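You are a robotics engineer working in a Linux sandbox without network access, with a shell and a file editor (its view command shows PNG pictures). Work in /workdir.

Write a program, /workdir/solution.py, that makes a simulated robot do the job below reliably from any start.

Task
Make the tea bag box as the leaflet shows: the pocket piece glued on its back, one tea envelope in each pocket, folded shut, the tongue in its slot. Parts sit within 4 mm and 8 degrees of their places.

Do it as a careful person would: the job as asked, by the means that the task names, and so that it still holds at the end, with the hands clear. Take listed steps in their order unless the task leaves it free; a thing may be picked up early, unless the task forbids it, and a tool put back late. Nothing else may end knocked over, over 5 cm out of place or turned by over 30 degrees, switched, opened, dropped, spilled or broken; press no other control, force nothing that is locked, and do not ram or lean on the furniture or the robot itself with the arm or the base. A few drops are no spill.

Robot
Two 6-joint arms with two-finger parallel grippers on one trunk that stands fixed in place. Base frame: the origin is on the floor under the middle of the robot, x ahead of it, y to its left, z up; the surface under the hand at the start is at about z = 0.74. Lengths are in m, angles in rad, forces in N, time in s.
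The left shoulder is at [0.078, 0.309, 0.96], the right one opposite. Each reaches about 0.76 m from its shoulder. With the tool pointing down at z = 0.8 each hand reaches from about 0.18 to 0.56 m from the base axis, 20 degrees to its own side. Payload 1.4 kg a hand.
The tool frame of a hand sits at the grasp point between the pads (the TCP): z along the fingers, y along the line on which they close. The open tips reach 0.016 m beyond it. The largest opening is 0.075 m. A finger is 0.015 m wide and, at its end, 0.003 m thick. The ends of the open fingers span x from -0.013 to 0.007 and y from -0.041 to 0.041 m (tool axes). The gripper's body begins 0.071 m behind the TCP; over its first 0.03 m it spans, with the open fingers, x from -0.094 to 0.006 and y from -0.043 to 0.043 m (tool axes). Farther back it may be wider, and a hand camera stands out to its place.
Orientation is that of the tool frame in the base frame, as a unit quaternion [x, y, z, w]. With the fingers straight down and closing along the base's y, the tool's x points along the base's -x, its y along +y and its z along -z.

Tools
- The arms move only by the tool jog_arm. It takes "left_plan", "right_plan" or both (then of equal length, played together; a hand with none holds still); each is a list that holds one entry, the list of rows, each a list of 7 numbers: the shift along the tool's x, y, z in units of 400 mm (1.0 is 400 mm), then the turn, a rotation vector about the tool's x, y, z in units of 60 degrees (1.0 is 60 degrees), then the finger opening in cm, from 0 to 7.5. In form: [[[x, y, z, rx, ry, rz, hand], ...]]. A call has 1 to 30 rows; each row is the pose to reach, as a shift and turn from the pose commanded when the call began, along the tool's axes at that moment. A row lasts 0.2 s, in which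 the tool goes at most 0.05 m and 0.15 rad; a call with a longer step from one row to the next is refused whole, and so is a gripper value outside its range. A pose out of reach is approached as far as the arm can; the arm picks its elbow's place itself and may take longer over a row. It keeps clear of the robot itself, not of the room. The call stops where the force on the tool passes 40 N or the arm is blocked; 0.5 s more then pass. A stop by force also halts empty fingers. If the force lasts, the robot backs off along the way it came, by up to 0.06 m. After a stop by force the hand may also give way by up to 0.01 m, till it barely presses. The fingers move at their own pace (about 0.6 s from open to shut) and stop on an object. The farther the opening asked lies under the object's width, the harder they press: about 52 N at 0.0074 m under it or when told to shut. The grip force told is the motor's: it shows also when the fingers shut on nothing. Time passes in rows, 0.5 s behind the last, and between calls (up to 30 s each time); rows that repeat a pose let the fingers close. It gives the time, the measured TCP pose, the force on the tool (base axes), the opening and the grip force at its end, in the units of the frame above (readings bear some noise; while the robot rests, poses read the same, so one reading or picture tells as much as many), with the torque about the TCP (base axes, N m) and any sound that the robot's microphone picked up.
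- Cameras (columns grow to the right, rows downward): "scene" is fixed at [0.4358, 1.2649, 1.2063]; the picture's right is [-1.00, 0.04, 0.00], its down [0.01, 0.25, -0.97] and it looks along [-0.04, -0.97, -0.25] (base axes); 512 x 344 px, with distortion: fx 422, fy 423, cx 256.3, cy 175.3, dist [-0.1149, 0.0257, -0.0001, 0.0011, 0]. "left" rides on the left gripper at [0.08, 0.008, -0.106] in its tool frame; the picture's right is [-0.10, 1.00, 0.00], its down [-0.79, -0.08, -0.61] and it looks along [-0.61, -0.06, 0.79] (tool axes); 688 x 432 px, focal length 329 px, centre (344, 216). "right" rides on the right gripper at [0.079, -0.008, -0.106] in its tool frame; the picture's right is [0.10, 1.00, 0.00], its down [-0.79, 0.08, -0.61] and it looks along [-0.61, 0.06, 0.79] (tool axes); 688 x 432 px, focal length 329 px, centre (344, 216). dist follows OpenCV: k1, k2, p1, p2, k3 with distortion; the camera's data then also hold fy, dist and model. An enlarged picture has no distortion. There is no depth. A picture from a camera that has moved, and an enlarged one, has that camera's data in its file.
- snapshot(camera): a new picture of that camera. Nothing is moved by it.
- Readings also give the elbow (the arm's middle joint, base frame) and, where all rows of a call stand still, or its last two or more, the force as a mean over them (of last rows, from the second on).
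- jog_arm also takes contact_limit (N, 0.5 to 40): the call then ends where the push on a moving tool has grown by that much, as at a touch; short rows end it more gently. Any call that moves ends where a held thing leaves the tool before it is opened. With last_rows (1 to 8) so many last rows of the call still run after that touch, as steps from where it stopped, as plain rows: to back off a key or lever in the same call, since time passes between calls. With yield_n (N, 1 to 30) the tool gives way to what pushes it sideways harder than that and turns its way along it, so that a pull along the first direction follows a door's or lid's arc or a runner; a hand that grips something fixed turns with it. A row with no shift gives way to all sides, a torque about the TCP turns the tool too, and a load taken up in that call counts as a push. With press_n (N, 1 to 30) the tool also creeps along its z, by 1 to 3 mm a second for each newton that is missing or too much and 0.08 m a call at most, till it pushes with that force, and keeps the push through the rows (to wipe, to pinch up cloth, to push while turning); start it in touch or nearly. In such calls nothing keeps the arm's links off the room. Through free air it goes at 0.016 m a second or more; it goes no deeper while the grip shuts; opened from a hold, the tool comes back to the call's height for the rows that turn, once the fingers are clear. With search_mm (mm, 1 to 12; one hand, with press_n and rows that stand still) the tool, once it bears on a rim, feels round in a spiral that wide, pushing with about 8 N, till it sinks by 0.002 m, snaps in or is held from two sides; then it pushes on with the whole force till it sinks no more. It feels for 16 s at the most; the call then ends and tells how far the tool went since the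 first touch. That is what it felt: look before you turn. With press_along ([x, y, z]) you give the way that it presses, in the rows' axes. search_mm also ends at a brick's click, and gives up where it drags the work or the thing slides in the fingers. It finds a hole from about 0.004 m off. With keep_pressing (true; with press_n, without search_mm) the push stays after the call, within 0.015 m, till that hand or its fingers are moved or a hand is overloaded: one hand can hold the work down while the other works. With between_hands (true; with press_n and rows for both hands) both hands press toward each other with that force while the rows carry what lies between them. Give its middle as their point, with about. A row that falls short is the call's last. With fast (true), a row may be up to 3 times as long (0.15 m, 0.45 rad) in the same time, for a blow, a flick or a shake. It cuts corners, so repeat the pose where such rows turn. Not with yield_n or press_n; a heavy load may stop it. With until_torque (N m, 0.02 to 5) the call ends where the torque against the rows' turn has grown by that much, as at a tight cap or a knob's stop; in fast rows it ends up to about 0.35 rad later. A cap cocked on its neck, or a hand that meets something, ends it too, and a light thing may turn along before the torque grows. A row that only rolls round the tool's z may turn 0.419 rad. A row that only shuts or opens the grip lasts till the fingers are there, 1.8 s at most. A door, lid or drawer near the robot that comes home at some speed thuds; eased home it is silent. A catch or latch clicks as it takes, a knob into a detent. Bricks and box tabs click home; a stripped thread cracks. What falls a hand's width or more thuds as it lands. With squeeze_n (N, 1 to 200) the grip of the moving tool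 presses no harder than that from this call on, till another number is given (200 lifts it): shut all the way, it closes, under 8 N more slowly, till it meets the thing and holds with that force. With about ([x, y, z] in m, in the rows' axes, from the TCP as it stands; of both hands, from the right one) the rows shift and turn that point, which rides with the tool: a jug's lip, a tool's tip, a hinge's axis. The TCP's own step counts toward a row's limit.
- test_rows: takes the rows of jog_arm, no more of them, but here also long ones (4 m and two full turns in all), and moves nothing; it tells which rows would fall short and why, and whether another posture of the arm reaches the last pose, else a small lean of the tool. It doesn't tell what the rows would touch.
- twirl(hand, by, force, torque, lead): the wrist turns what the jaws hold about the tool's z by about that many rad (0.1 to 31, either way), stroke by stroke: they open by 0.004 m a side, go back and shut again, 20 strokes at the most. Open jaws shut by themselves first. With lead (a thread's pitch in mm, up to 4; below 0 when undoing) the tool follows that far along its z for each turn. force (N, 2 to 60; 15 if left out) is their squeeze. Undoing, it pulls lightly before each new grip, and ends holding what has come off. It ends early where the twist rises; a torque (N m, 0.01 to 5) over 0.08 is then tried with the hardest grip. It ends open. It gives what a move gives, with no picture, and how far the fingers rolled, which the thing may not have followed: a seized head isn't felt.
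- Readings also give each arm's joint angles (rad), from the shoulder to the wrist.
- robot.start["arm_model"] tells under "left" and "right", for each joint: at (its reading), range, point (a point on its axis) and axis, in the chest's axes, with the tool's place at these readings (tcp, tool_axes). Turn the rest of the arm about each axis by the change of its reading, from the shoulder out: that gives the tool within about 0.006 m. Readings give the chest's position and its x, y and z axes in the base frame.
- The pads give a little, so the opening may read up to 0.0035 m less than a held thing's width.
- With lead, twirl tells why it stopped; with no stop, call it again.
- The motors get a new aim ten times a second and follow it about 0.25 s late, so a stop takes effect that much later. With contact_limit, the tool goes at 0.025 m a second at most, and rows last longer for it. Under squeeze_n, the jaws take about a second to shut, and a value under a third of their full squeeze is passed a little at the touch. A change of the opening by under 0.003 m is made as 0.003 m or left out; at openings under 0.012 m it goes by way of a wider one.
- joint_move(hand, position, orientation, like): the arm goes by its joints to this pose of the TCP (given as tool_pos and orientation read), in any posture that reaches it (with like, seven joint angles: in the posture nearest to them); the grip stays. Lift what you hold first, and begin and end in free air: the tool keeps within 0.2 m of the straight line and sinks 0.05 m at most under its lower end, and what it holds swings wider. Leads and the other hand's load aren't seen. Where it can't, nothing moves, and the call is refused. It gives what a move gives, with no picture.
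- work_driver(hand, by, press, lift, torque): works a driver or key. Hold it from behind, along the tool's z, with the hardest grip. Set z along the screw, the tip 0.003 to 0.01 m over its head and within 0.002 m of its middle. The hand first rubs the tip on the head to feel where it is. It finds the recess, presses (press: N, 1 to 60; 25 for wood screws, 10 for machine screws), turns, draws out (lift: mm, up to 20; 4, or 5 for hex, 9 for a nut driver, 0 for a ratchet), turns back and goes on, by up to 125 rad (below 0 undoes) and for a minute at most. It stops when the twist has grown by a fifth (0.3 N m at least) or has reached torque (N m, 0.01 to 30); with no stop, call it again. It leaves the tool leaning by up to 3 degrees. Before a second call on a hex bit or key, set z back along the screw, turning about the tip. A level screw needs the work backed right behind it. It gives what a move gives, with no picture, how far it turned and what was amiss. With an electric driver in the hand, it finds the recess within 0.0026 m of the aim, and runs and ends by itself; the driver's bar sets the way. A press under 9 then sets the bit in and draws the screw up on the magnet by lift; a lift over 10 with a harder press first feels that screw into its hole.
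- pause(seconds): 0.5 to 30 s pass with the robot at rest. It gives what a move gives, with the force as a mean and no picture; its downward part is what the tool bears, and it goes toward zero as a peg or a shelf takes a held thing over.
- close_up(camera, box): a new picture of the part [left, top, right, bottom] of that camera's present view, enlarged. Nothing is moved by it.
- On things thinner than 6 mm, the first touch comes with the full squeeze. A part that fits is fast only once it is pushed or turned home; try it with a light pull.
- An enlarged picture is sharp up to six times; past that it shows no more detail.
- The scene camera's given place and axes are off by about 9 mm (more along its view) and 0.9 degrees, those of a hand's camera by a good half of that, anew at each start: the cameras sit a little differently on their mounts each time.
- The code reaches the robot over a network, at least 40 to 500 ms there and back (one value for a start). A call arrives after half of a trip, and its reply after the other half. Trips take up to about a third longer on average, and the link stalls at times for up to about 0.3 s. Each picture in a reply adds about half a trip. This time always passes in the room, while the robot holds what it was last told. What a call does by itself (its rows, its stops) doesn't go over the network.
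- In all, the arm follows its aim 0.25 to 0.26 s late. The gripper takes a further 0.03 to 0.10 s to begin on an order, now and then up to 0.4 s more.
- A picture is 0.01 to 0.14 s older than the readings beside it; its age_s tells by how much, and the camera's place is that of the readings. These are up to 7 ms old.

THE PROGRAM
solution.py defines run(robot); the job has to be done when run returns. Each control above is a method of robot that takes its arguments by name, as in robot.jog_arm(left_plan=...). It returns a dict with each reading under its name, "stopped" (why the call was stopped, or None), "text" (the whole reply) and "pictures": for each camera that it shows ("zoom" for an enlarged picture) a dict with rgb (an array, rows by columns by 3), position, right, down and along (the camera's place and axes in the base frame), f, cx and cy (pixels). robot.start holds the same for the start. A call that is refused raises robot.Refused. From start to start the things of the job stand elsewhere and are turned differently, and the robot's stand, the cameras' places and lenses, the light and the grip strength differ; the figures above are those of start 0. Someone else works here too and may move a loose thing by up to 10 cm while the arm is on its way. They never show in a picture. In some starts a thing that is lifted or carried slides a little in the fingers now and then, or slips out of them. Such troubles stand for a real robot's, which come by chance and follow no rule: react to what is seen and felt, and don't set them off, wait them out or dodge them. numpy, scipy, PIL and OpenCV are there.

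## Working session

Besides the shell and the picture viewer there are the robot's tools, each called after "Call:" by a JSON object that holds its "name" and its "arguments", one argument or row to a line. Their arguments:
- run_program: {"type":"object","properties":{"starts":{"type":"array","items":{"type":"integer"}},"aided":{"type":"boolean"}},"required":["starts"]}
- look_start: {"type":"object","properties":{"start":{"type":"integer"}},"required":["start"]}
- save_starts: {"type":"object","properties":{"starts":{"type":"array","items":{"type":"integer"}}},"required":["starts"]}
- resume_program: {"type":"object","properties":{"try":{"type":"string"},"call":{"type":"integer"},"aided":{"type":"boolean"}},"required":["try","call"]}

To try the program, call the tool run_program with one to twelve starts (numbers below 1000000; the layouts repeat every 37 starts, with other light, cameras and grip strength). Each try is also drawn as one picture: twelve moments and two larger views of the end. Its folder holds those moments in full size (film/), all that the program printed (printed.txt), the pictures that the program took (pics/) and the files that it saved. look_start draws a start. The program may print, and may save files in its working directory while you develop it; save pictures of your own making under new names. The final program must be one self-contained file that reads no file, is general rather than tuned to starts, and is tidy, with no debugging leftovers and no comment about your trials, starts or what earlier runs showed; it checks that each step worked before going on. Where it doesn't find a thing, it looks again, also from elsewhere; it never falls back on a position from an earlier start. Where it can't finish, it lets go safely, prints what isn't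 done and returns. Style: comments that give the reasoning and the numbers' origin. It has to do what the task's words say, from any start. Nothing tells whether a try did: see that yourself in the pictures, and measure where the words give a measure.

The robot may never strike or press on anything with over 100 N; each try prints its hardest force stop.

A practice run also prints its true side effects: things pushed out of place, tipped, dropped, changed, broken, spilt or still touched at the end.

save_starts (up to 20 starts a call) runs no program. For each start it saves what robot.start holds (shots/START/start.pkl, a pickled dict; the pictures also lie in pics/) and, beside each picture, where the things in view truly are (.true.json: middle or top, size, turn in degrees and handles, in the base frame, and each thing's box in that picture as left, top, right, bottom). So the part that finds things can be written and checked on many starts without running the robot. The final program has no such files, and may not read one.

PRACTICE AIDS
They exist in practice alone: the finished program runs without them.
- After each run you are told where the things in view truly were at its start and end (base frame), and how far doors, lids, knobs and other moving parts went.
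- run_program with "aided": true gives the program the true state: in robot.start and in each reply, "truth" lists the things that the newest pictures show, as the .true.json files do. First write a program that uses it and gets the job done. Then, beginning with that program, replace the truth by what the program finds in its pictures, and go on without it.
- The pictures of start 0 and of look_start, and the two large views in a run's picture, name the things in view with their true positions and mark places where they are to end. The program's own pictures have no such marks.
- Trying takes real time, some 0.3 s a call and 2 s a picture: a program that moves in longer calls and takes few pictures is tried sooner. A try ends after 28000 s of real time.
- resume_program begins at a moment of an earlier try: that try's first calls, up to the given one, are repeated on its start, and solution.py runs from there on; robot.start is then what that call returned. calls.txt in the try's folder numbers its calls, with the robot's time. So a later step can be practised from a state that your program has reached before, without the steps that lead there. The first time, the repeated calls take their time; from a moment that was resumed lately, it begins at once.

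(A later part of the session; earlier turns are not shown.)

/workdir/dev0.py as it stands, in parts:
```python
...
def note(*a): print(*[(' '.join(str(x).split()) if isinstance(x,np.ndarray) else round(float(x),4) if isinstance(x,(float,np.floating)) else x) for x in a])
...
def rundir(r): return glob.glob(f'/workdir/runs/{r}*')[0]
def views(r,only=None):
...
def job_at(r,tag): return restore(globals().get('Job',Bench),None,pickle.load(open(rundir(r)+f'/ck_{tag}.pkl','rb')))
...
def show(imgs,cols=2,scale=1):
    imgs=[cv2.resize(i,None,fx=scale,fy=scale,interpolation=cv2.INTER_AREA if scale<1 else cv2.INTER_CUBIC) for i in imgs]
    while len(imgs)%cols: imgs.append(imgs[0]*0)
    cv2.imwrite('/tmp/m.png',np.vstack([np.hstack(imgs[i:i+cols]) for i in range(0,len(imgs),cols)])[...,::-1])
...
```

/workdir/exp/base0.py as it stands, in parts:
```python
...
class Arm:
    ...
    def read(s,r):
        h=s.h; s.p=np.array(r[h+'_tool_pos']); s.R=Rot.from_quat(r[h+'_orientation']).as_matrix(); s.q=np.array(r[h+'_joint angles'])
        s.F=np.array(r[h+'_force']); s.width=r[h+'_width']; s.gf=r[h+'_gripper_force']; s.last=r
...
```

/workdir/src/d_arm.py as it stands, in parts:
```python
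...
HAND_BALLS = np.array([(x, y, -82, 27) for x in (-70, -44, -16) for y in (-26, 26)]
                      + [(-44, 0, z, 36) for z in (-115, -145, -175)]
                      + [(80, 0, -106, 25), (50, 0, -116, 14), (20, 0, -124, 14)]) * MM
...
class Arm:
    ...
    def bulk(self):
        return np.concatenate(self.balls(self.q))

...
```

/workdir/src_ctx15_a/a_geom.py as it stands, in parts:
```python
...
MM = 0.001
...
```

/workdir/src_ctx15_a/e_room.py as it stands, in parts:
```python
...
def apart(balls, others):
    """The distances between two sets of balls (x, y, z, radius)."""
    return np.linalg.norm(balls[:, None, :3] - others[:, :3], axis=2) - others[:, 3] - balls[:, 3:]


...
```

Call:
{"name": "run_program", "arguments": {
  "starts": [3,5,8,6],
  "aided": true
}}

```text
start 3: the program ran to its end; ended at 640 s after 468 calls; force stops 0; side effects: none; picture: runs/095_start3/film.png
truly, at the start (base frame, m): tea bag box middle [0.497, 0.048, 0.741], turned -164.0 degrees; pleated pocket piece middle [0.431, 0.317, 0.792], turned -71.0 degrees; tea envelope middle [0.573, -0.21, 0.782], turned -97.0 degrees; tea envelope middle [0.395, -0.188, 0.782], turned -97.0 degrees; tea envelope middle [0.484, -0.199, 0.782], turned -97.0 degrees; sachet board middle [0.484, -0.199, 0.753], turned -97.0 degrees; tea bag box front middle [0.462, 0.172, 0.741], turned to 0.0 degrees (shut 90.0, open 0.0); tea bag box bottom middle [0.479, 0.111, 0.741], turned to 0.0 degrees (shut 90.0, open 0.0); tea bag box tongue middle [0.53, -0.068, 0.741], turned to 0.0 degrees (shut 90.0, open 0.0); tea bag box flap middle [0.524, -0.049, 0.741], turned to 0.0 degrees (shut 90.0, open 0.0); tea bag box top middle [0.515, -0.015, 0.741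], turned to 0.0 degrees (shut 90.0, open 0.0); glue board middle [0.486, 0.335, 0.765], turned -71.0 degrees; craft glue middle [0.566, 0.362, 0.814], turned -71.0 degrees
truly, at the end (base frame, m): tea bag box middle [0.498, 0.047, 0.741], turned -164.0 degrees; pleated pocket piece middle [0.5, 0.048, 0.759], turned -164.0 degrees; tea envelope middle [0.573, -0.21, 0.782], turned -97.0 degrees; tea envelope middle [0.395, -0.188, 0.782], turned -97.0 degrees; tea envelope middle [0.484, -0.199, 0.782], turned -97.0 degrees; glue board middle [0.486, 0.335, 0.765], turned -72.0 degrees; craft glue middle [0.566, 0.362, 0.814], turned -74.0 degrees; sachet board middle [0.484, -0.199, 0.753], turned -97.0 degrees; tea bag box front middle [0.463, 0.171, 0.741], turned to 0.0 degrees (shut 90.0, open 0.0); tea bag box bottom middle [0.48, 0.11, 0.741], turned to 0.1 degrees (shut 90.0, open 0.0); tea bag box tongue middle [0.531, -0.068, 0.741], turned to -0.0 degrees (shut 90.0, open 0.0); tea bag box flap middle [0.526, -0.049, 0.741], turned to -0.0 degrees (shut 90.0, open 0.0)
truly, parts that move: tea bag box front turns from 90 (shut) to 0 (open) degrees: 0 at the start, 0 to 0 on the way, 0 at the end; tea bag box bottom turns from 90 (shut) to 0 (open) degrees: 0 at the start, 0 to 0.1 on the way, 0.1 at the end; tea bag box tongue turns from 90 (shut) to 0 (open) degrees: 0 at the start, 0 to 0 on the way, -0 at the end; tea bag box flap turns from 90 (shut) to 0 (open) degrees: 0 at the start, 0 to 0 on the way, -0 at the end; tea bag box top turns from 90 (shut) to 0 (open) degrees: 0 at the start, 0 to 0.1 on the way, 0 at the end
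The box is made.

start 5: the program ran to its end; ended at 651 s after 400 calls; force stops 0; side effects: none; picture: runs/095_start5/film.png
truly, at the start (base frame, m): tea bag box middle [0.425, 0.023, 0.741], turned -64.0 degrees; pleated pocket piece middle [0.398, 0.274, 0.792], turned -96.0 degrees; tea envelope middle [0.514, -0.203, 0.782], turned -80.0 degrees; tea envelope middle [0.337, -0.236, 0.782], turned -80.0 degrees; tea envelope middle [0.426, -0.22, 0.782], turned -80.0 degrees; tea bag box front middle [0.31, -0.033, 0.741], turned to 0.0 degrees (shut 90.0, open 0.0); tea bag box bottom middle [0.367, -0.005, 0.741], turned to 0.0 degrees (shut 90.0, open 0.0); sachet board middle [0.426, -0.22, 0.753], turned -80.0 degrees; tea bag box top middle [0.485, 0.052, 0.741], turned to 0.0 degrees (shut 90.0, open 0.0); tea bag box flap middle [0.516, 0.067, 0.741], turned to 0.0 degrees (shut 90.0, open 0.0); tea bag box tongue middle [0.533, 0.076, 0.741], turned to 0.0 degrees (shut 90.0, open 0.0); glue board middle [0.455, 0.268, 0.765], turned -96.0 degrees; craft glue middle [0.54, 0.259, 0.814], turned -96.0 degrees; leaflet middle [0.702, -0.046, 0.873], turned -91.0 degrees
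truly, at the end (base frame, m): tea bag box middle [0.425, 0.024, 0.741], turned -64.0 degrees; pleated pocket piece middle [0.424, 0.025, 0.759], turned -64.0 degrees; tea envelope middle [0.514, -0.203, 0.782], turned -80.0 degrees; tea envelope middle [0.337, -0.236, 0.782], turned -80.0 degrees; tea envelope middle [0.426, -0.22, 0.782], turned -80.0 degrees; sachet board middle [0.426, -0.22, 0.753], turned -80.0 degrees; glue board middle [0.455, 0.268, 0.765], turned -96.0 degrees; craft glue middle [0.54, 0.259, 0.814], turned -96.0 degrees; tea bag box front middle [0.31, -0.032, 0.741], turned to -0.0 degrees (shut 90.0, open 0.0); tea bag box bottom middle [0.367, -0.004, 0.741], turned to 0.1 degrees (shut 90.0, open 0.0); tea bag box top middle [0.484, 0.053, 0.741], turned to 0.1 degrees (shut 90.0, open 0.0); tea bag box flap middle [0.516, 0.069, 0.741], turned to 0.0 degrees (shut 90.0, open 0.0); tea bag box tongue middle [0.533, 0.077, 0.741], turned to 0.0 degrees (shut 90.0, open 0.0)
truly, parts that move: tea bag box front turns from 90 (shut) to 0 (open) degrees: 0 at the start, 0 to 0 on the way, -0 at the end; tea bag box bottom turns from 90 (shut) to 0 (open) degrees: 0 at the start, 0 to 0.2 on the way, 0.1 at the end; tea bag box top turns from 90 (shut) to 0 (open) degrees: 0 at the start, 0 to 0.1 on the way, 0.1 at the end; tea bag box flap turns from 90 (shut) to 0 (open) degrees: 0 at the start, 0 to 0 on the way, 0 at the end; tea bag box tongue turns from 90 (shut) to 0 (open) degrees: 0 at the start, 0 to 0 on the way, 0 at the end
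The box is made.

start 8: the program ran to its end; ended at 665 s after 381 calls; force stops 0; side effects: none; picture: runs/095_start8/film.png
truly, at the start (base frame, m): tea bag box middle [0.347, -0.015, 0.741], turned 42.0 degrees; pleated pocket piece middle [0.293, 0.246, 0.792], turned -81.0 degrees; tea envelope middle [0.466, -0.256, 0.782], turned -88.0 degrees; tea envelope middle [0.286, -0.262, 0.782], turned -88.0 degrees; tea envelope middle [0.376, -0.259, 0.782], turned -88.0 degrees; tea bag box top middle [0.303, 0.034, 0.741], turned to 0.0 degrees (shut 90.0, open 0.0); tea bag box flap middle [0.28, 0.06, 0.741], turned to 0.0 degrees (shut 90.0, open 0.0); tea bag box tongue middle [0.267, 0.074, 0.741], turned to 0.0 degrees (shut 90.0, open 0.0); sachet board middle [0.376, -0.259, 0.753], turned -88.0 degrees; craft glue middle [0.434, 0.268, 0.814], turned -81.0 degrees; tea bag box bottom middle [0.391, -0.064, 0.741], turned to 0.0 degrees (shut 90.0, open 0.0); glue board middle [0.35, 0.255, 0.765], turned -81.0 degrees; tea bag box front middle [0.433, -0.111, 0.741], turned to 0.0 degrees (shut 90.0, open 0.0); leaflet middle [0.723, -0.143, 0.873], turned -71.0 degrees
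truly, at the end (base frame, m): tea bag box middle [0.347, -0.017, 0.741], turned 42.0 degrees; pleated pocket piece middle [0.348, -0.016, 0.759], turned 42.0 degrees; tea envelope middle [0.466, -0.256, 0.782], turned -88.0 degrees; tea envelope middle [0.286, -0.262, 0.782], turned -88.0 degrees; tea envelope middle [0.376, -0.259, 0.782], turned -88.0 degrees; craft glue middle [0.435, 0.268, 0.814], turned -82.0 degrees; glue board middle [0.35, 0.255, 0.765], turned -81.0 degrees; sachet board middle [0.376, -0.259, 0.753], turned -88.0 degrees; tea bag box tongue middle [0.267, 0.073, 0.741], turned to -0.0 degrees (shut 90.0, open 0.0); tea bag box front middle [0.432, -0.113, 0.741], turned to 0.0 degrees (shut 90.0, open 0.0); tea bag box flap middle [0.28, 0.059, 0.741], turned to 0.0 degrees (shut 90.0, open 0.0); tea bag box bottom middle [0.39, -0.066, 0.741], turned to 0.0 degrees (shut 90.0, open 0.0); tea bag box top middle [0.303, 0.033, 0.741], turned to 0.2 degrees (shut 90.0, open 0.0); tea towel middle [0.576, 0.517, 0.761], its own corners [[0.457, 0.588, 0.747], [0.457, 0.432, 0.759], [0.693, 0.446, 0.747], [0.693, 0.587, 0.747]], 32% lying open; linen tray middle [0.575, 0.515, 0.76], turned -90.0 degrees
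truly, parts that move: tea bag box top turns from 90 (shut) to 0 (open) degrees: 0 at the start, 0 to 0.2 on the way, 0.2 at the end; tea bag box flap turns from 90 (shut) to 0 (open) degrees: 0 at the start, 0 to 0 on the way, 0 at the end; tea bag box tongue turns from 90 (shut) to 0 (open) degrees: 0 at the start, 0 to 0 on the way, -0 at the end; tea bag box bottom turns from 90 (shut) to 0 (open) degrees: 0 at the start, 0 to 0 on the way, 0 at the end; tea bag box front turns from 90 (shut) to 0 (open) degrees: 0 at the start, 0 to 0 on the way, 0 at the end
The box is made.

start 6: the program ran to its end; ended at 717 s after 463 calls; force stops 0; side effects: none; picture: runs/095_start6/film.png
truly, at the start (base frame, m): tea bag box middle [0.51, 0.035, 0.741], turned -47.0 degrees; pleated pocket piece middle [0.454, 0.349, 0.792], turned -91.0 degrees; tea envelope middle [0.565, -0.205, 0.782], turned -85.0 degrees; tea envelope middle [0.385, -0.22, 0.782], turned -85.0 degrees; tea envelope middle [0.475, -0.212, 0.782], turned -85.0 degrees; tea bag box bottom middle [0.463, -0.009, 0.741], turned to 0.0 degrees (shut 90.0, open 0.0); tea bag box front middle [0.417, -0.053, 0.741], turned to 0.0 degrees (shut 90.0, open 0.0); tea bag box top middle [0.558, 0.081, 0.741], turned to 0.0 degrees (shut 90.0, open 0.0); tea bag box flap middle [0.583, 0.105, 0.741], turned to 0.0 degrees (shut 90.0, open 0.0); tea bag box tongue middle [0.598, 0.118, 0.741], turned to 0.0 degrees (shut 90.0, open 0.0); glue board middle [0.512, 0.348, 0.765], turned -91.0 degrees; craft glue middle [0.597, 0.346, 0.814], turned -91.0 degrees; sachet board middle [0.475, -0.212, 0.753], turned -85.0 degrees
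truly, at the end (base frame, m): tea bag box middle [0.511, 0.035, 0.741], turned -47.0 degrees; pleated pocket piece middle [0.511, 0.035, 0.759], turned -47.0 degrees; tea envelope middle [0.565, -0.205, 0.782], turned -85.0 degrees; tea envelope middle [0.385, -0.22, 0.782], turned -85.0 degrees; tea envelope middle [0.475, -0.212, 0.782], turned -85.0 degrees; sachet board middle [0.475, -0.212, 0.753], turned -85.0 degrees; glue board middle [0.512, 0.348, 0.765], turned -91.0 degrees; craft glue middle [0.597, 0.345, 0.814], turned -91.0 degrees; tea bag box front middle [0.417, -0.053, 0.741], turned to -0.0 degrees (shut 90.0, open 0.0); tea bag box bottom middle [0.463, -0.01, 0.741], turned to 0.1 degrees (shut 90.0, open 0.0)
truly, parts that move: tea bag box bottom turns from 90 (shut) to 0 (open) degrees: 0 at the start, 0 to 0.1 on the way, 0.1 at the end; tea bag box front turns from 90 (shut) to 0 (open) degrees: 0 at the start, 0 to 0 on the way, -0 at the end; tea bag box top turns from 90 (shut) to 0 (open) degrees: 0 at the start, 0 to 0 on the way, 0 at the end; tea bag box flap turns from 90 (shut) to 0 (open) degrees: 0 at the start, 0 to 0 on the way, 0 at the end; tea bag box tongue turns from 90 (shut) to 0 (open) degrees: 0 at the start, 0 to 0 on the way, 0 at the end
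The box is made.
```

```bash
cd /workdir && for s in 3 5 8 6; do echo == $s; grep -E " dab | dots |AGE|LIFTED|PIECE OFFSET|TROUBLE|edge|!!| drop " runs/095_start$s/out.txt | cut -c1-150; done
```

```text
== 3
#100 t158   edge 0.286 [0.23 0.01]
#191 t296   drop 7.5 7.9256 0.0 [-0.1 0. 0.9]
#194 t299   drop 6.3 6.9322 0.0 [-0.2 -0.4 0.9]
#197 t302   drop 5.1 4.5249 0.5455 [-1.4 1.4 0.1]
#198 t305   dab 4.5249 [-15.21 -17.98 4.42] [ 1.2 -0.5 0.6]
#199 t307   dab 4.5249 [ -4.67 -18.71 4.8 ] [ 0.8 0.3 -0.3]
#201 t310   dab 4.5249 [ 5.48 -19.14 4.47] [-0.4 -0.9 0. ]
#203 t313   dab 4.5249 [ 16.28 -17.78 3.22] [-0.9 0.1 0.2]
#204 t315   dab 4.5249 [ 26.47 -19.58 4.7 ] [-0.2 -0.3 0.6]
#216 t329   drop 7.5 6.6585 0.0 [-0.6 0.3 0.3]
#220 t333   drop 6.3 6.2668 0.0 [-0.4 1.4 -0.7]
#223 t336   drop 5.1 5.7654 0.0 [0. 0.1 1.1]
#226 t339   drop 3.9 3.4715 0.5702 [0.4 0.1 0. ]
#227 t342   dab 3.4184 [-16.08 17.94 3.55] [ 0.6 -1.1 1.2]
#228 t344   dab 3.4184 [-5.3 17.63 3.31] [-1.5 0.5 0.4]
#230 t347   dab 3.4184 [ 5.43 18.02 2.68] [-2.5 0.9 1.2]
#232 t350   dab 3.4184 [15.07 17.39 2.54] [-0.1 0.7 0.5]
#233 t352   dab 3.4184 [25.12 18.19 3.39] [ 1.2 0.3 -0.2]
#336 t470   dots -18 [1. 0.89 0. 0.67 0.78 0. ]
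#336 t470   dots 18 [0.67 0.78 0.89 0.89 0.78 1. ]
#408 t562 AGE [243.20000000000005, 206.3]
#415 t569 PIECE OFFSET aimed [-0.15 -0.88 7.22] camera end 0.1176 dropped ([-0.4 -0.9  0. ] mm, [-0.  -0.1  0.1] deg)
#456 t620 LIFTED box=[498.  47. 769.]/-164.0/0 piece=[499.  48. 787.]/-164.0/0
== 5
#102 t165   edge 0.228 [0.34 0.02]
#191 t289   drop 7.5 8.1569 0.0 [ 0.3 0.7 -0.4]
#194 t292   drop 6.3 5.3454 0.0 [-1.6 1.4 -0.5]
#197 t294   drop 5.1 4.5411 0.0 [-1.5 -0.2 -0.5]
#200 t297   drop 3.9 3.1445 0.5207 [-1.1 0.2 0. ]
#202 t300   dab 2.6428 [-15.16 -18.57 2.65] [0.1 0. 1.3]
#204 t303   dab 2.6428 [ -5.25 -18.6 1.84] [-0.7 0.5 0.1]
#205 t305   dab 2.6428 [ 5.61 -17.24 2.29] [ 1.2 -0.4 -0.1]
#206 t307   dab 2.6428 [ 15.61 -17.17 2.65] [ 0.3 -0.3 0.3]
#208 t310   dab 2.6428 [ 24.99 -17.7 2.82] [ 1.2 -0.3 0.6]
#218 t320   drop 7.5 7.7359 0.0 [-0.4 -0.3 0. ]
#221 t322   drop 6.3 6.3353 0.0 [ 0.3 -0.4 -0.2]
#225 t326   drop 5.1 4.8516 0.5124 [-0.8 -0.2 0.1]
#226 t329   dab 4.3935 [-15.27 18.24 4.41] [-0.2 0.4 1.5]
#227 t330   dab 4.3935 [-4.64 18.86 4.06] [0.4 0.4 1.2]
#228 t332   dab 4.3935 [ 5.49 18.21 4.32] [-2.2 1. 0.2]
#230 t335   dab 4.3935 [15.75 17.95 3.25] [-0.8 2.4 -0.4]
#231 t337   dab 4.3935 [26.1 18.56 4.3 ] [-0.3 0.8 1.3]
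#269 t381   dots -18 [0.89 1. 1. 0.89 0.89 0.89]
#269 t381   dots 18 [1. 1. 1. 1. 1. 1.]
#284 t400    !! ['stopped in row 2 (left hand): the held thing left the tool; the commanded pose is now the measured one']
#360 t592 AGE [279.4, 252.0]
#367 t598 PIECE OFFSET aimed [0.31 0.02 7.71] camera end 0.1138 dropped ([ 0.7  0.  -0.6] mm, [-0.  -0.5  0.1] deg)
#385 t628    !! ['stopped in row 2 (left hand): the held thing left the tool; the commanded pose is now the measured one']
#389 t632 LIFTED box=[426.  23. 766.]/-64.0/0 piece=[425.  24. 784.]/-64.0/0
== 8
#115 t187   edge 0.162 [0.29 0.02]
#197 t305   drop 7.5 6.7101 0.0 [0.4 0.4 0.9]
#201 t308   drop 6.3 5.4804 0.595 [-1.2 0. -0.5]
#202 t311   dab 4.8952 [-14.7 -17.48 4.68] [-0.3 -0.3 0.8]
#203 t313   dab 4.8952 [ -4.55 -17.29 4.86] [-0.8 0.2 0.6]
#204 t315   dab 4.8952 [ 4.25 -17.76 3.96] [-0.2 -0.7 0.2]
#206 t318   dab 4.8952 [ 14.88 -16.51 3.24] [0.1 0.8 0.5]
#207 t320   dab 4.8952 [ 25.65 -16.96 5.06] [0.1 0. 0.3]
#218 t330   drop 7.5 7.692 0.0 [ 0.5 -0.1 1. ]
#221 t333   drop 6.3 5.0118 0.5289 [-1.1 0.5 0.1]
#223 t336   dab 5.0118 [-14.66 18.2 4.1 ] [-1.1 1.4 -0.2]
#224 t338   dab 5.0118 [-4.55 17.63 4.77] [0.3 0.2 0.7]
#225 t340   dab 5.0118 [ 6.1 18.64 4.62] [-0.4 1.1 1.2]
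#226 t342   dab 5.0118 [15.84 17.62 4.37] [ 0.3 -0.7 -0.8]
#227 t344   dab 5.0118 [25.17 17.92 4.05] [-0.1 0. 1. ]
#262 t383   dots -18 [1. 0.67 0.89 1. 0.89 1. ]
#262 t383   dots 18 [0.89 0.67 0.67 0.78 1. 0.89]
#338 t612 AGE [290.0, 266.0]
#345 t618 PIECE OFFSET aimed [0.14 0.81 7.35] camera end -0.0826 dropped ([0.4 0.8 0.4] mm, [-0.  -0.5  0.1] deg)
#370 t648 LIFTED box=[345. -16. 769.]/42.0/0 piece=[346. -15. 787.]/42.0/0
== 6
#125 t176   edge 0.274 [0.25 0.03]
#222 t291   drop 7.5 8.9837 0.0 [-1.6 0.6 -0.2]
#225 t293   drop 6.3 6.9975 0.0 [ 0.2 0. -0.9]
#228 t296   drop 5.1 6.6881 0.0 [ 0.6 -0.5 0.7]
#231 t298   drop 3.9 4.7017 0.0 [-0.4 -0.3 0. ]
#234 t300   drop 2.7 2.5066 0.5372 [-2.5 1. 0. ]
#236 t303   dab 2.4041 [-14.01 -17.45 0.61] [-3.3 1.9 0.1]
#237 t304   dab 2.4041 [ -4.77 -17.34 2.47] [ 0.2 -1. -0.2]
#238 t306   dab 2.4041 [ 5.52 -16.85 2.63] [-0.3 -0.3 0.5]
#240 t309   dab 2.4041 [ 15.62 -16.77 1.42] [ 0. -0.6 1.4]
#241 t311   dab 2.4041 [ 25.21 -17.02 2.58] [0. 0.5 0.7]
#252 t320   drop 7.5 7.2676 0.0 [-1.7 0.3 0.1]
#255 t322   drop 6.3 4.5404 0.4711 [ 1.2 -0.7 -0.8]
#256 t324   dab 4.5404 [-12.52 18.86 4.11] [ 1.5 -0.5 0.9]
#257 t326   dab 4.5404 [-2.56 17.43 2.29] [ 2.5 -0.8 0.6]
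#258 t328   dab 4.5404 [ 7.46 17.67 4.73] [-1.5 0.6 0.9]
#259 t329   dab 4.5404 [16.75 18.09 3.06] [-2.5 1.4 -0.3]
#260 t331   dab 4.5404 [27.41 17.32 3.71] [0.4 0.2 0.3]
#311 t380   dots -18 [1. 1. 1. 0.89 0.89 0.89]
#311 t380   dots 18 [1. 0.89 1. 0.78 1. 0.78]
#405 t652 AGE [338.80000000000007, 318.30000000000007]
#412 t656 PIECE OFFSET aimed [-0.01 0.35 8.37] camera end 0.1205 dropped ([0.3 0.4 0.1] mm, [-0.  -0.   0.2] deg)
#451 t699 LIFTED box=[511.  35. 741.]/-47.0/0 piece=[511.  35. 785.]/-47.0/0
```

```bash
cd /workdir && awk '{n=substr($1,2)+0} n>=233 && n<=336' runs/095_start3/out.txt | cut -c1-200; echo; awk '{n=substr($1,2)+0} (n>=278 && n<=300)||(n>=380)' runs/095_start5/out.txt | cut -c1-200; python3 - <<'EOF'
import pickle,numpy as np
np.set_printoptions(precision=4,suppress=True)
lg=pickle.load(open('/workdir/runs/095_start5/log.pkl','rb'))['log']
for n,name,kw,r in lg:
    if 280<=n<=287 or 382<=n<=388: print(n,name,{k:(len(v[0]),round(v[0][-1][-1],2)) if 'plan' in k else v for k,v in kw.items()},r.get('left_width'),r.get('left_gripper_force'),r.get('left_tool_pos'),r.get('stopped'))
EOF
```

```text
#233 t352   dab 3.4184 [25.12 18.19 3.39] [ 1.2 0.3 -0.2]
#241 t362   unmoved 0 0.9934
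#241 t362   sight hole 1.0 ([574.3 364.9 759.6] mm, [0. 0. 7.] deg) [ 0.81 0.65 -1.45]
#252 t375   home [0. 0. 0.] [0.03 0.57 7.08] [-0.8 -0.7 8.9]
#255 t378   unmoved 0 0.9877
#265 t389   home [2. 0. 0.] [1.05 0.15 7.78] [ 1. -1.3 8.1]
#268 t392   unmoved 0 0.987
#276 t401   home [1.41 1.41 0. ] [ 1.29 2.06 10.88] [ 0.4 -0.6 6.6]
#280 t405   unmoved 7 0.8521
#280 t405   held bottle 0.5441 ([42.7 -0.1 73. ] mm, [   0.2 -151.1    0. ] deg) [1.71 0.08 2.12] [-0.04 -0.19 -0.01]
#291 t418   home [0. 2. 0.] [-0.47 2.58 8.29] [0.3 0. 5.9]
#295 t422   unmoved 0 0.996
#307 t435   home [-1.41 1.41 0. ] [-0.9 1.97 7.87] [0.9 0. 4.7]
#310 t438   unmoved 0 0.9954
#328 t458   home [-2. 0. 0.] [-2.48 -0.44 -2.04] [ 1.2 -0.6 4.9]
#332 t463   sight bottle 0.8621 ([568.8 364.2 764. ] mm, [0.5 0.1 7.1] deg) [ 0.28 -0.28 3.98]
#332 t463   ease look at the box 3.2778
#336 t470   sight box 0.9953 ([503.3  48.6 742. ] mm, [ -0.3   0.1 105.8] deg) [-0.22 -0.04 0.69]
#336 t470   dots -18 [1. 0.89 0. 0.67 0.78 0. ]
#336 t470   dots 18 [0.67 0.78 0.89 0.89 0.78 1. ]
#336 t470 DONE spread the glue box=[497.  48. 741.]/-164.0/0 piece=[348. 119. 758.]/158.0/0 envelope=[ 573. -210.  782.]/-97.0/90 envelope=[ 395. -188.  782.]/-97.0/90 envelope=[ 484. -199.  782.]/-97
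#336 t470 == checkpoint s3
#336 t470   ease take the piece 3.0015

#279 t392   sight piece 0.9312 ([289.1 172.  739. ] mm, [ 0.  -0.  78.2] deg) [-0.1 0.05 -0.14]
#284 t400    !! ['stopped in row 2 (left hand): the held thing left the tool; the commanded pose is now the measured one']
#285 t401   shut on piece 0.0661 2.9 [ 0.2 -0.6 0.4]
#286 t402   ease raise the piece 4.8919
#289 t406   held piece 0.8115 ([-7.7 -0.  27.1] mm, [179.   -0.6 -16.7] deg) [-2.2 -0.02 3.03] [-0.43 -1.49 -0.14]
#290 t406   gauge [0.72 0.79] [-0.64 -0.69 1.16] [ 0.84 -0.47 0.69]
#293 t412   sight box 0.9739 ([428.1  28.  740.6] mm, [   0.6   -0.  -154.1] deg) [ 0.74 1.86 -0.49]
#293 t412   ease watch the piece 1.9885
#297 t418   blank 0.9912 [ 2.87 -0.32 0.36]
#380 t621   sight box 1.0 ([427.1  25.7 740.9] mm, [  -0.1    0.7 -153.6] deg) [1.76 1.4 0.27]
#385 t628    !! ['stopped in row 2 (left hand): the held thing left the tool; the commanded pose is now the measured one']
#386 t629   shut on box 0.0652 10.0 [-0.6 0.6 0.5]
#389 t632 LIFTED box=[426.  23. 766.]/-64.0/0 piece=[425.  24. 784.]/-64.0/0
#392 t636 DONE lift box=[425.  24. 741.]/-64.0/0 piece=[424.  25. 759.]/-64.0/0 envelope=[ 514. -203.  782.]/-80.0/90 envelope=[ 337. -236.  782.]/-80.0/90 envelope=[ 426. -220.  782.]/-80.0/90 glue=[
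#392 t636 == checkpoint s5
#400 t651 end cpu 30.6078
280 jog_arm {'left_plan': (2, 7.5)} 0.0746 0.1 [0.2906, 0.1881, 0.7872] None
281 jog_arm {'left_plan': (2, 7.5)} 0.0746 0.1 [0.2917, 0.1855, 0.7791] None
282 jog_arm {'left_plan': (2, 7.5)} 0.0746 0.1 [0.291, 0.1837, 0.7696] None
283 jog_arm {'left_plan': (2, 7.5)} 0.0746 0.0 [0.2898, 0.1819, 0.7611] None
284 jog_arm {'left_plan': (2, 6.57), 'squeeze_n': 8} 0.066 2.5 [0.2895, 0.1816, 0.7602] stopped in row 2 (left hand): the held thing left the tool; the commanded pose is now the measured one
285 jog_arm {'left_plan': (2, 6.57), 'squeeze_n': 8} 0.0661 2.9 [0.2896, 0.1817, 0.7602] None
286 jog_arm {'left_plan': (4, 6.57)} 0.0661 3.0 [0.2896, 0.1818, 0.7888] None
287 jog_arm {'left_plan': (7, 6.57)} 0.0661 3.1 [0.2913, 0.1824, 0.8488] None
382 jog_arm {'left_plan': (2, 7.5)} 0.075 0.2 [0.4147, 0.0209, 0.7795] None
383 jog_arm {'left_plan': (2, 7.5)} 0.075 0.1 [0.4148, 0.022, 0.7711] None
384 jog_arm {'left_plan': (2, 7.5)} 0.075 0.0 [0.4153, 0.0223, 0.7615] None
385 jog_arm {'left_plan': (2, 6.57), 'squeeze_n': 8} 0.0652 10.1 [0.4161, 0.0226, 0.7602] stopped in row 2 (left hand): the held thing left the tool; the commanded pose is now the measured one
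386 jog_arm {'left_plan': (2, 6.57), 'squeeze_n': 8} 0.0652 10.0 [0.4162, 0.0226, 0.7602] None
387 jog_arm {'left_plan': (4, 6.57)} 0.0652 10.3 [0.4168, 0.0234, 0.7855] None
388 pause {'seconds': 0.5} 0.0652 9.9 [0.4168, 0.0233, 0.7856] None
```

```bash
cd /workdir; for d in runs/0{68,73,79,83,95}_start*; do echo -n "$(basename $d): "; grep "  home " $d/out.txt | sed 's/.*home //' | awk -F'] ' '{printf "%s]%s] ",$1,$2}' ; echo; done | cut -c1-260; grep -h "shut on" runs/0{79,83,95}_start*/out.txt | awk '{print $5,$6,$7}' | sort | awk '{a[$1]=a[$1]" "$3} END{for(k in a) print k,a[k]}'
```

```text
068_start1: [0. 0. 0.][-0.33 -0.26 11.87] [2. 0. 0.][ 2.2 0.45 11.77] [1.41 1.41 0. ][ 1.5 1.94 10.97] [0. 2. 0.][-0.04 1.15 1.04] 
068_start2: [0. 0. 0.][ 9.15 -0.75 8.25] [2. 0. 0.][ 7.79 -1.52 -1.28] [0. 0. 0.][ 1.73 -1.41 9.92] [2. 0. 0.][ 1.14 -0.44 -0.12] 
068_start3: [0. 0. 0.][ 0.42 -0.06 6.03] [2. 0. 0.][1.52 0.03 6.43] [1.41 1.41 0. ][0.7 1.87 6.76] [0. 2. 0.][-0.1 1.87 5.99] [-1.41 1.41 0. ][-1.77 2.18 6.34] [-2. 0. 0.][-3.07 0.87 6.25] [-1.41 -1.41 0. ][-0.31 -1.47 5.6 ] [-0. -2. 0.][-0.48 -2.18 5.85] [ 1.
068_start4: [0. 0. 0.][ 0.94 -0.56 11.06] [2. 0. 0.][ 4.72 -0.27 10.64] [1.41 1.41 0. ][5.66 2.28 0.23] 
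073_start2: [0. 0. 0.][-0.86 0.17 -1.15] 
073_start3: [0. 0. 0.][ 0.8 0.03 11.75] [2. 0. 0.][ 1.98 -0.27 12.62] [1.41 1.41 0. ][ 1.76 1.88 11.93] [0. 2. 0.][0.15 2.73 1.34] 
073_start4: [0. 0. 0.][-0.71 -0.73 -1.1 ] 
073_start5: [0. 0. 0.][ 0.26 0.1 -0.71] 
073_start6: [0. 0. 0.][0.28 0.1 8.26] [2. 0. 0.][ 2.08 -0.09 8.23] [1.41 1.41 0. ][1.38 0.98 8.05] [0. 2. 0.][0.5 1.81 8.14] [-1.41 1.41 0. ][0.21 0.77 7.76] [-2. 0. 0.][ 0.73 -0.78 7.76] [-1.41 -1.41 0. ][-0.53 -2.72 -2.56] 
073_start7: [0. 0. 0.][-0.36 0.35 -0.48] 
079_start3: [0. 0. 0.][0.95 0.75 8.67] [2. 0. 0.][0.82 0.03 8.43] [1.41 1.41 0. ][0.36 1.05 7.92] [0. 2. 0.][0.7 1.68 8.36] [-1.41 1.41 0. ][-0.34 0.68 -1.63] 
079_start4: [0. 0. 0.][ 0.17 0.45 -0.2 ] 
079_start5: [0. 0. 0.][ 2.75 0.83 -1.15] 
079_start6: [0. 0. 0.][ 1.61 -0.95 -2.66] 
079_start7: [0. 0. 0.][ 0.51 -0.9 -1.87] 
079_start8: [0. 0. 0.][ 0.72 -0.23 -1.1 ] 
083_start16: 
083_start3: [0. 0. 0.][-1.04 -0.35 -0.11] 0.5 4.4 [ -3.24 -11.61 4.34]box=[292.  91. 741.]/-179.0/0 tongue=93.6 flap=87.8 front=90.1 bottom=90.7 top=89.6] 1 3.4 [ -2.43 -10.92 3.64]box=[292.  91. 741.]/-179.0/0 tongue=93.6 flap=88.4 front=90.1 bottom=90.7 top=
083_start5: [0. 0. 0.][-1.1 1.53 -0.71] 0.5 4.4 [ -6.05 -11.54 4.48]box=[309.  34. 741.]/179.0/0 flap=83.9 tongue=97.2 front=90.0 bottom=90.8 top=88.4] 1 3.4 [ -5.95 -11.54 3.69]box=[309.  34. 741.]/179.0/0 flap=86.9 tongue=97.2 front=90.0 bottom=90.8 top=88.2
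083_start6: [0. 0. 0.][-0.54 -0.68 -1.96] 
083_start8: [0. 0. 0.][ 0.04 -0.5 -0.69] 0.5 4.4 [ -3.93 -12.71 3.12]box=[363.   1. 741.]/-166.0/0 flap=88.6 tongue=95.0 front=89.9 bottom=90.8 top=90.2] 
083_start9: [0. 0. 0.][-1.05 0.73 -2.52] 
095_start3: [0. 0. 0.][0.03 0.57 7.08] [2. 0. 0.][1.05 0.15 7.78] [1.41 1.41 0. ][ 1.29 2.06 10.88] [0. 2. 0.][-0.47 2.58 8.29] [-1.41 1.41 0. ][-0.9 1.97 7.87] [-2. 0. 0.][-2.48 -0.44 -2.04] 
095_start5: [0. 0. 0.][ 0.19 -0.54 -1.02] 
095_start6: [0. 0. 0.][-0.03 -0.38 7.93] [2. 0. 0.][ 0.17 -0.61 -1.93] 
095_start8: [0. 0. 0.][ 0.13 0.41 -0.76] 
purple  9.4 7.3 7.5 7.6 7.6 8.0 8.6 8.9 6.1 7.0 8.8 6.5
yellow  8.5 7.8 7.8 9.2 6.8 4.7 5.8 8.1 9.4 9.6 6.9 6.9 9.2
box  10.0 0.6 7.4 0.3 7.9 8.6 8.8 9.6 6.9 6.4 10.0 10.7 8.7 8.7 9.1 9.3 9.5 10.8 7.9 8.0 8.4 8.9 9.0 9.0 9.1 9.5 7.8 8.0 9.2
piece  2.9 7.5 8.0 8.1 8.1 8.2 8.5 8.5 8.6 8.6 8.7 9.0 9.3 10.1 10.4 10.8 7.8 7.8 8.1 8.5 8.7 8.8 8.9 8.9 9.0 9.0 9.1 9.1 9.1 9.2 9.3 9.6 9.9 8.7 8.9 8.9
bottle  24.8 26.7 27.5 29.2 25.5 25.7 26.0 26.3 26.5 24.0 24.1 24.4 26.4 26.6 28.7
green  6.4 7.2 7.2 7.5 9.7 6.2 6.8 8.3 9.7 7.0 7.2 9.1 9.4 6.6
```

```bash
cd /workdir && grep -h " drop " runs/0{68,73,79,83,95}_start*/out.txt | awk '$6>0{printf "%.2f\n",$6}' | sort | tr '\n' ' '; echo; grep -H "ease watch" runs/0{68,73,79,83,95}_start*/out.txt | sed 's/runs.//; s/.out.txt//' | awk '{printf "%s %s; ",$1,$NF}'; echo; awk '{n=substr($1,2)+0} (n>=395 && n<=500)' runs/083_start9/out.txt | cut -c1-210
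```

```text
0.01 0.02 0.03 0.05 0.46 0.47 0.48 0.49 0.50 0.50 0.51 0.52 0.53 0.53 0.53 0.53 0.54 0.55 0.55 0.56 0.57 0.59 
079_start3:#348 2.4077; 079_start3:#370 2.3279; 079_start3:#380 2.2939; 079_start3:#391 2.279; 079_start3:#412 2.3116; 079_start3:#469 2.4987; 079_start3:#480 2.483; 079_start3:#491 2.0461; 079_start3:#501 2.5053; 079_start3:#512 2.2096; 079_start3:#562 1.0151; 079_start3:#573 2.5163; 079_start3:#583 2.5307; 079_start3:#594 2.5178; 079_start3:#609 2.5157; 079_start3:#666 1.0264; 079_start3:#735 2.5071; 079_start3:#748 2.2667; 079_start4:#295 2.6737; 079_start5:#292 2.7591; 079_start6:#320 1.3548; 079_start7:#262 1.5599; 079_start8:#277 2.3365; 083_start3:#309 1.7922; 083_start5:#291 1.9012; 083_start6:#341 1.2505; 083_start8:#287 1.66; 083_start9:#415 1.1893; 083_start9:#556 1.3697; 095_start3:#361 1.7542; 095_start5:#293 1.9885; 095_start6:#339 1.2379; 095_start8:#286 1.617; 
#401 t474   sight piece 0.8658 ([393.   79.9 736.7] mm, [-0.6  0.6 61.4] deg) [ 0.82 0.76 -0.41]
#407 t480   shut on piece 0.0676 9.1 [-0.1 0.9 1.1]
#408 t482   ease raise the piece 3.4841
#411 t485   held piece 0.7972 ([-4.9 -0.4 25.7] mm, [177.6  -0.2 -28.7] deg) [-1.78 -0.44 1.87] [ 0.11 -0.71 -0.06]
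#412 t485   gauge [0.8 0.82] [-0.21 0.05 0.39] [-0.06 -0.17 0.04]
#415 t491   sight box 0.7981 ([ 335.5 -130.4  741. ] mm, [  -0.1   -0.  -172. ] deg) [-0.79 -0.52 -0.52]
#415 t491   ease watch the piece 1.1893
#420 t501   blank 0.81 [ 7.62 -0.68 1.24]
#425 t502   across 0.8319 [0.97] [-8.75 0.06 26.69] [ 5.28 -4.21] 8.7097 cam [ 73.45 276.94 288.3 ]
#440 t523   blank 0.7545 [-1.35 -0.26 0.11]
#445 t525   across 0.6014 [0.91] [ 1.61 -1.25 8.38] [-0.54 -0.21] 0.3049 cam [ 73.03 276.61 288.31]
#445 t525   line up 4 [1.03 1.03 1.12 1.12] [ 1.07 -1.25 8.17] [8.56 8.02 7.77 8.32]
#450 t530   blank 0.7818 [ 0.05 -0.1 0.46]
#455 t532   across 0.7538 [0.88] [ 0.38 -0.78 4.23] [1.13 0.11] -0.1871 cam [ 75.45 276.66 289.27]
#455 t532   line up 5 [1.45 1.45 1.56 1.56] [ 1.51 -0.78 4.34] [4.24 4.6 4.44 4.08]
#465 t545   blank 0.8137 [ 4.07 -0.37 0.56]
#470 t546   across 0.5914 [0.87] [-3.8 0.76 6.47] [3.14 0.72] 1.0942 cam [ 71.86 276.36 287.52]
#470 t546 TROUBLE set the pocket piece on the back the piece is not to be made out from the side box=[ 359. -128.  741.]/-81.0/0 piece=[ 332. -132.  767.]/-81.0/1 envelope=[ 475. -322.  782.]/-82.0/90 envelope=
#477 t558    !! ['right hand out of reach, approached as far as the arm can: row 4 (row 4: the arm would meet the other arm; short by 0.032 m and 0.035 rad)', 'the left forearm leant on something, up to 6 N']
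#479 t560    !! ['right hand out of reach, approached as far as the arm can: row 1 (row 1: the arm would meet the other arm; short by 0.012 m and 0.017 rad)']
#481 t562    !! ['right hand out of reach, approached as far as the arm can: row 2 (row 2: the arm would meet the other arm; short by 0.032 m and 0.017 rad)']
#483 t564    !! ['right hand out of reach, approached as far as the arm can: row 1 (row 1: the arm would meet the other arm; short by 0.012 m and 0.0 rad)']
#487 t568   spot right box 0.4047 ([ 367.4 -126.6  741.5] mm, [   0.     0.1 -171.9] deg)
#490 t572   spot right box 0.8063 ([ 364.9 -127.2  741.1] mm, [   0.1   -0.4 -171.9] deg)
#491 t574   ease fetch the blank 2.5704
#495 t579   sight box 0.8361 ([ 362.3 -126.1  742.2] mm, [  -0.2   -0.4 -172. ] deg) [-2.56 1.04 1.07]
```

```bash
cd /workdir && cat > t87.py <<'EOF'
exec(open('/workdir/dev0.py').read())
r='083_start9'; lg=pickle.load(open(rundir(r)+'/log.pkl','rb')); job=job_at(r,'s3')
for n,name,kw,rep in lg['log']:
    if 414<=n<=484 and 'left_tool_pos' in rep and name!='pause':
        rep=dict(rep,time=0)
        for a in job.arms.values(): a.note(rep)
        L,R=job.left.bulk(),job.right.bulk(); d=apart(L,R); i,j=np.unravel_index(d.argmin(),d.shape)
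        print(n,[k[0] for k in kw if 'plan' in k],round(d.min()/MM),i,j,L[i,:3]/MM,R[j,:3]/MM,np.array(rep['right_force']),np.array(rep['left_force']), np.array(rep['left_elbow'])/MM)
print(len(HAND_BALLS)); print(job.left.q,job.right.q)
EOF
python3 t87.py | awk 'NR%2==1 || NR>30'; ls runs/083_start9/film | head -20
```

```text
416 ['r'] 69 12 31 [ 337.24 -164.09  971.32] [ 360.31 -259.45 1049.15] [-1.9  0.1 -0.5] [-1.   2.5  0.6] [ 195.    86.8 1086.1]
428 ['l'] 80 12 29 [ 360.99 -162.01  954.22] [ 357.75 -280.78 1016.06] [-0.7 -0.4 -0.2] [-1.5  2.   0.5] [ 209.8   80.9 1057.9]
432 ['l'] 80 12 29 [ 361.1 -161.   955. ] [ 357.85 -280.69 1016.06] [-0.7  0.1  0.3] [ 0.2 -0.9  0.6] [ 209.8   82.  1060. ]
446 ['l'] 83 12 29 [ 362.21 -160.    951.68] [ 357.85 -280.69 1016.06] [ 0.2 -0.1 -0.1] [ 0.1 -0.5  0.3] [ 211.    81.9 1059.1]
458 ['l'] 81 12 31 [ 363.89 -159.98  955.82] [ 360.71 -259.37 1049.49] [-0.1  0.2 -1. ] [0.9 0.1 0.6] [ 211.2   83.1 1058.9]
473 ['l'] 59 12 31 [ 362.98 -159.79  991.2 ] [ 360.71 -259.27 1049.48] [ 0.6 -0.3 -0.1] [ 0.9 -1.8 -0.7] [ 210.    85.  1064.9]
476 ['r'] 80 12 24 [ 363.19 -159.99  991.61] [ 334.51 -280.95 1045.73] [ 0.2  0.7 -0.4] [-0.2 -2.1 -0.4] [ 210.    85.  1064.9]
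478 ['r'] 25 13 24 [ 338.27 -121.13 1061.56] [ 339.65 -204.66 1057.58] [ 1.2  0.2 -0.3] [-0.3 -1.7 -0.9] [ 210.    85.  1064.9]
480 ['r'] 32 12 24 [ 363.23 -158.68  991.38] [ 346.32 -219.57 1052.92] [ 1.7 -0.6  1.6] [ 0.6  0.1 -0.4] [ 210.    85.  1064.9]
482 ['r'] 25 13 24 [ 338.01 -120.97 1061.56] [ 346.76 -203.65 1072.38] [-0.4  1.4 -2. ] [ 1.4 -1.7 -0.8] [ 209.8   84.9 1066. ]
484 ['r'] 36 12 22 [ 363.52 -158.84  991.29] [ 324.53 -216.86 1048.12] [0.6 0.7 1. ] [-0.8  1.3 -0.2] [ 209.8   84.9 1066. ]
[0.96 1.16 0.68 1.32 1.68 1.03] [ 0.13 -0.05  1.74  1.42  1.57  0.14]
00_0s.png
01_45s.png
02_75s.png
03_110s.png
04_146s.png
05_208s.png
06_262s.png
07_361s.png
08_446s.png
09_614s.png
10_720s.png
11_816s.png
```

```bash
cd /workdir && cat > t88.py <<'EOF'
exec(open('/workdir/dev0.py').read())
r='083_start9'; V=views(r,range(463,471)); ims=[]
for n,v in V.items(): im=cv2.resize(v.rgb,(688,432)); cv2.putText(im,str(n)+v.arm.hand,(2,14),0,.5,(255,255,0)); ims.append(im)
show(ims,3,.66)
EOF
python3 t88.py; sed -n 140,289p src/c_eyes.py; grep -n "FACE" src/b_shapes.py
```

```text
        _, labels, stats, _ = cv2.connectedComponentsWithStats((patch < (dark + light) / 2).astype(np.uint8))
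        rooted = [k for k in np.unique(labels[-1]) if k]
        if light < 1.5 * dark or not rooted:
            raise Trouble("the fingertips are not to be made out")
        rows, columns = np.nonzero(labels == max(rooted, key=lambda k: stats[k, cv2.CC_STAT_AREA]))
        top, middle = rows.min(), columns[rows < rows.min() + 6].mean()
        tips.append((np.array([x0 + middle, y0 + top - 0.5]) + 0.5) / 4 - 0.5)
    return np.array(tips)


def apex(side, opening):
    return APEX * (1, side, 1) + Y * side * opening / 2


def along(points, ends, share):
    return points[ends[:, 0]] * (1 - share[:, None]) + points[ends[:, 1]] * share[:, None]


def sample(image, pixels, outside):
    """The image at the nearest pixels."""
    x, y = np.round(pixels).astype(int).T
    inside = (x >= 0) & (y >= 0) & (x < image.shape[1]) & (y < image.shape[0])
    values = np.where(inside, image[np.clip(y, 0, image.shape[0] - 1), np.clip(x, 0, image.shape[1] - 1)], outside)
    return np.ascontiguousarray(values.T.astype(image.dtype))


def fit(sights, spread, reaches, extra=None, x=None):
    """Fit parameters x (zero at first, with these standard deviations) to outlines in pictures.
    sights lists (view, shape, colour, place), where place(x) gives the shape's points and the
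    camera. Edges are sought within each reach (px) in turn. extra(x) may add more residuals.
    Returns x and, for each sight, the share of its outline that has an edge within 1.5 px."""
    spread = np.asarray(spread, float)
    x = np.zeros(len(spread)) if x is None else x
    for reach in reaches:
        matches, totals = [], []
        for view, shape, colour, place in sights:
            ends, share, pixels, normals = view.outline(shape, *place(x))
            offset = view.edges(colour, pixels, normals, reach) if len(ends) else np.zeros(0)
            ok = np.isfinite(offset)
            matches.append((ends[ok], share[ok], pixels[ok] + normals[ok] * offset[ok, None], normals[ok]))
            totals.append(len(ends))

        def misses(x):
            result = []
            for (view, _, _, place), (ends, share, found, normals) in zip(sights, matches):
                points, camera = place(x)
                result.append(np.sum((view.pixels(along(points, ends, share), camera) - found) * normals, 1))
            return result

        def residuals(x):
            return np.concatenate(misses(x) + [x / spread] + ([extra(x)] if extra else []))

        count, r = sum(len(m[0]) for m in matches), residuals(x)
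        slopes = np.array([(residuals(x + step) - r) * 100 for step in np.diag(spread / 100)]).T
        # Least squares on the linear model, reweighted so that stray edges lose their say.
        change, weights = np.zeros(len(x)), np.ones(len(r))
        for scale in np.geomspace(reach, max(0.5, reach / 8), 6):
            weights[:count] = 1 / np.sqrt(1 + ((r + slopes @ change)[:count] / scale) ** 2) / max(1, reach / 4)
            change = np.linalg.lstsq(slopes * weights[:, None], -r * weights, rcond=None)[0]
        x = x + change * spread
    return x, np.array([np.sum(np.abs(m) < 1.5) / max(total, 25) for m, total in zip(misses(x), totals)])


FINE, ROUGH = (5, 3, 2), (18, 12, 8, 5, 3, 2)
# What is left open for a thing on the table: the arm's own error in height and tilt is small.
ON_TABLE = (0.02, 0.02, 0.0008, 0.005, 0.005, 0.3)
UNMOVED = (0.002, 0.002, 0.0015, 0.005, 0.005, 0.03)
ROUGHLY_ON_TABLE = (0.03, 0.03, 0.004, 0.02, 0.02, 0.3)


def locate(views, shape, colour, pose, spread=ON_TABLE, reaches=ROUGH, points=None):
    """The pose of a rigid thing near the given one, and the share of its outline that fits."""
    points = shape.points if points is None else points
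    sights = [(v, shape, colour, lambda x, camera=v.camera: (pose.nudged(x) @ points, camera)) for v in views]
    x, shares = fit(sights, spread, reaches)
    return pose.nudged(x), shares.max()


def locate_box(views, pose, angles, spread, slack, reaches=ROUGH):
    """The same for the box, with the angles of its creases, which may be off by about slack (degrees).
    The share is that of the last view."""
    sights = [(v, BOX, "card", lambda x, camera=v.camera: (pose.nudged(x) @ BOX.folded(angles + x[6:]), camera)) for v in views]
    x, shares = fit(sights, np.r_[spread, slack * np.ones(5)], reaches)
    return pose.nudged(x), angles + x[6:], shares[-1]


def locate_held(view, marks, held):
    """The same for a thing in the view's own hand, in the tool's frame; marks lists (shape, its points,
    colour). Between the pads it can slide along x and z and turn about y: such changes are tried."""
    camera, best = view.arm.mount(), (0.0, held)
    for dx, dz, dr in [(0, 0, 0), (0, 0.012, 0), (0.012, 0, 0), (-0.012, 0, 0), (0, 0, 0.3), (0, 0, -0.3), (0, 0, 0.6), (0, 0, -0.6)]:
        start = Pose(TIP + (dx, 0, dz), turn(Y * dr)) @ Pose(-TIP) @ held
        sights = [(view, shape, colour, lambda x, points=points: (Pose().nudged(x) @ start @ points, camera))
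                  for shape, points, colour in marks]
        x, shares = fit(sights, (0.005, 0.001, 0.005, 0.01, 0.1, 0.01), ROUGH)
        pose, score = Pose().nudged(x) @ start, shares.mean()
        if marks[0][0] is ENVELOPE:         # its label's edge can pass for its own: its colour must not run on
            drawn = cv2.dilate(view.silhouette(ENVELOPE, pose @ ENVELOPE.points, camera), np.ones((5, 5), np.uint8)) > 0
            labels = cv2.connectedComponents(view.mask(marks[0][2]))[1]
            blob = np.isin(labels, labels[drawn]) & (labels > 0)
            score -= 2 * np.sum(blob & ~drawn) / max(blob.sum(), 1)
        best = max(best, (score - 0.05 * (best[0] > 0), pose), key=lambda entry: entry[0])
        if best[0] > 0.75:
            break
    return best[1], best[0]


def unmoved(before, view, region):
    """Whether the fine shading inside a region matches best at the same height in both pictures."""
    logs = [np.log(v.rgb[..., 0].astype(np.float32) + 8) for v in (before, view)]
    a, b = (np.tanh(10 * (cv2.GaussianBlur(g, (0, 0), 1) - cv2.GaussianBlur(g, (0, 0), 3))) for g in logs)
    region = cv2.erode(region & (1 - view.hidden), np.ones((7, 7), np.uint8)) > 0
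    match = [np.corrcoef(a[region], np.roll(b, k, 0)[region])[0, 1] for k in range(-8, 9)]
    note("  unmoved", np.argmax(match) - 8, max(match))  # DEV
    return abs(np.argmax(match) - 8) <= 1 and max(match) > 0.5


def search(view, shape, points, mask, stances, turns, allowed):
    """Candidates [(overlap, pose)], best first, for a thing that may be at any allowed place, in one
    of the stances (poses at the right height) and turned in any way. Each blob of the mask is
    compared with the model's silhouette, in a picture of a quarter the size."""
    camera, scale = view.camera, 0.25
    mask, hidden = (cv2.resize(m.astype(np.float32), None, fx=scale, fy=scale, interpolation=cv2.INTER_AREA) > 0.3
                    for m in (mask, view.hidden))
    count, labels = cv2.connectedComponents(cv2.morphologyEx(mask.astype(np.uint8), cv2.MORPH_CLOSE, np.ones((3, 3), np.uint8)))
    middle, found = (points.min(0) + points.max(0)) / 2, []

    def centre_of(region, z):
        rows, columns = np.nonzero(region)
        return view.on_level((np.array([columns.mean(), rows.mean()]) + 0.5) / scale - 0.5, z)

    for k in range(1, count):
        blob = np.zeros(mask.shape, np.uint8)       # filled, since labels and glue make holes in it
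        cv2.fillConvexPoly(blob, cv2.convexHull(cv2.findNonZero((labels == k).astype(np.uint8))), 1)
        blob = (blob > 0) & ~hidden
        for stance in stances if blob.sum() > 15 else []:
            z = (stance @ middle)[2]
            target = centre_of(blob, z)
            for angle in turns if allowed(target) else []:
                pose = Pose(R=about(Z, angle)) @ stance
                pose = pose.shifted(target - pose @ middle)
                for last in [False] * 4 + [True]:
                    drawn = (view.silhouette(shape, pose @ points, camera, scale) > 0) & ~hidden
                    if not drawn.any():
                        break
                    if last:
                        found.append((np.sum(drawn & (mask | blob)) / np.sum(drawn | blob), pose))
                    else:
                        pose = pose.shifted(target - centre_of(drawn, z))
    return sorted(found, key=lambda entry: -entry[0])
92:FACE = Shape([np.c_[panel, np.zeros(len(panel))] for panel in PANELS])     # the flat blank without its cut edges
```

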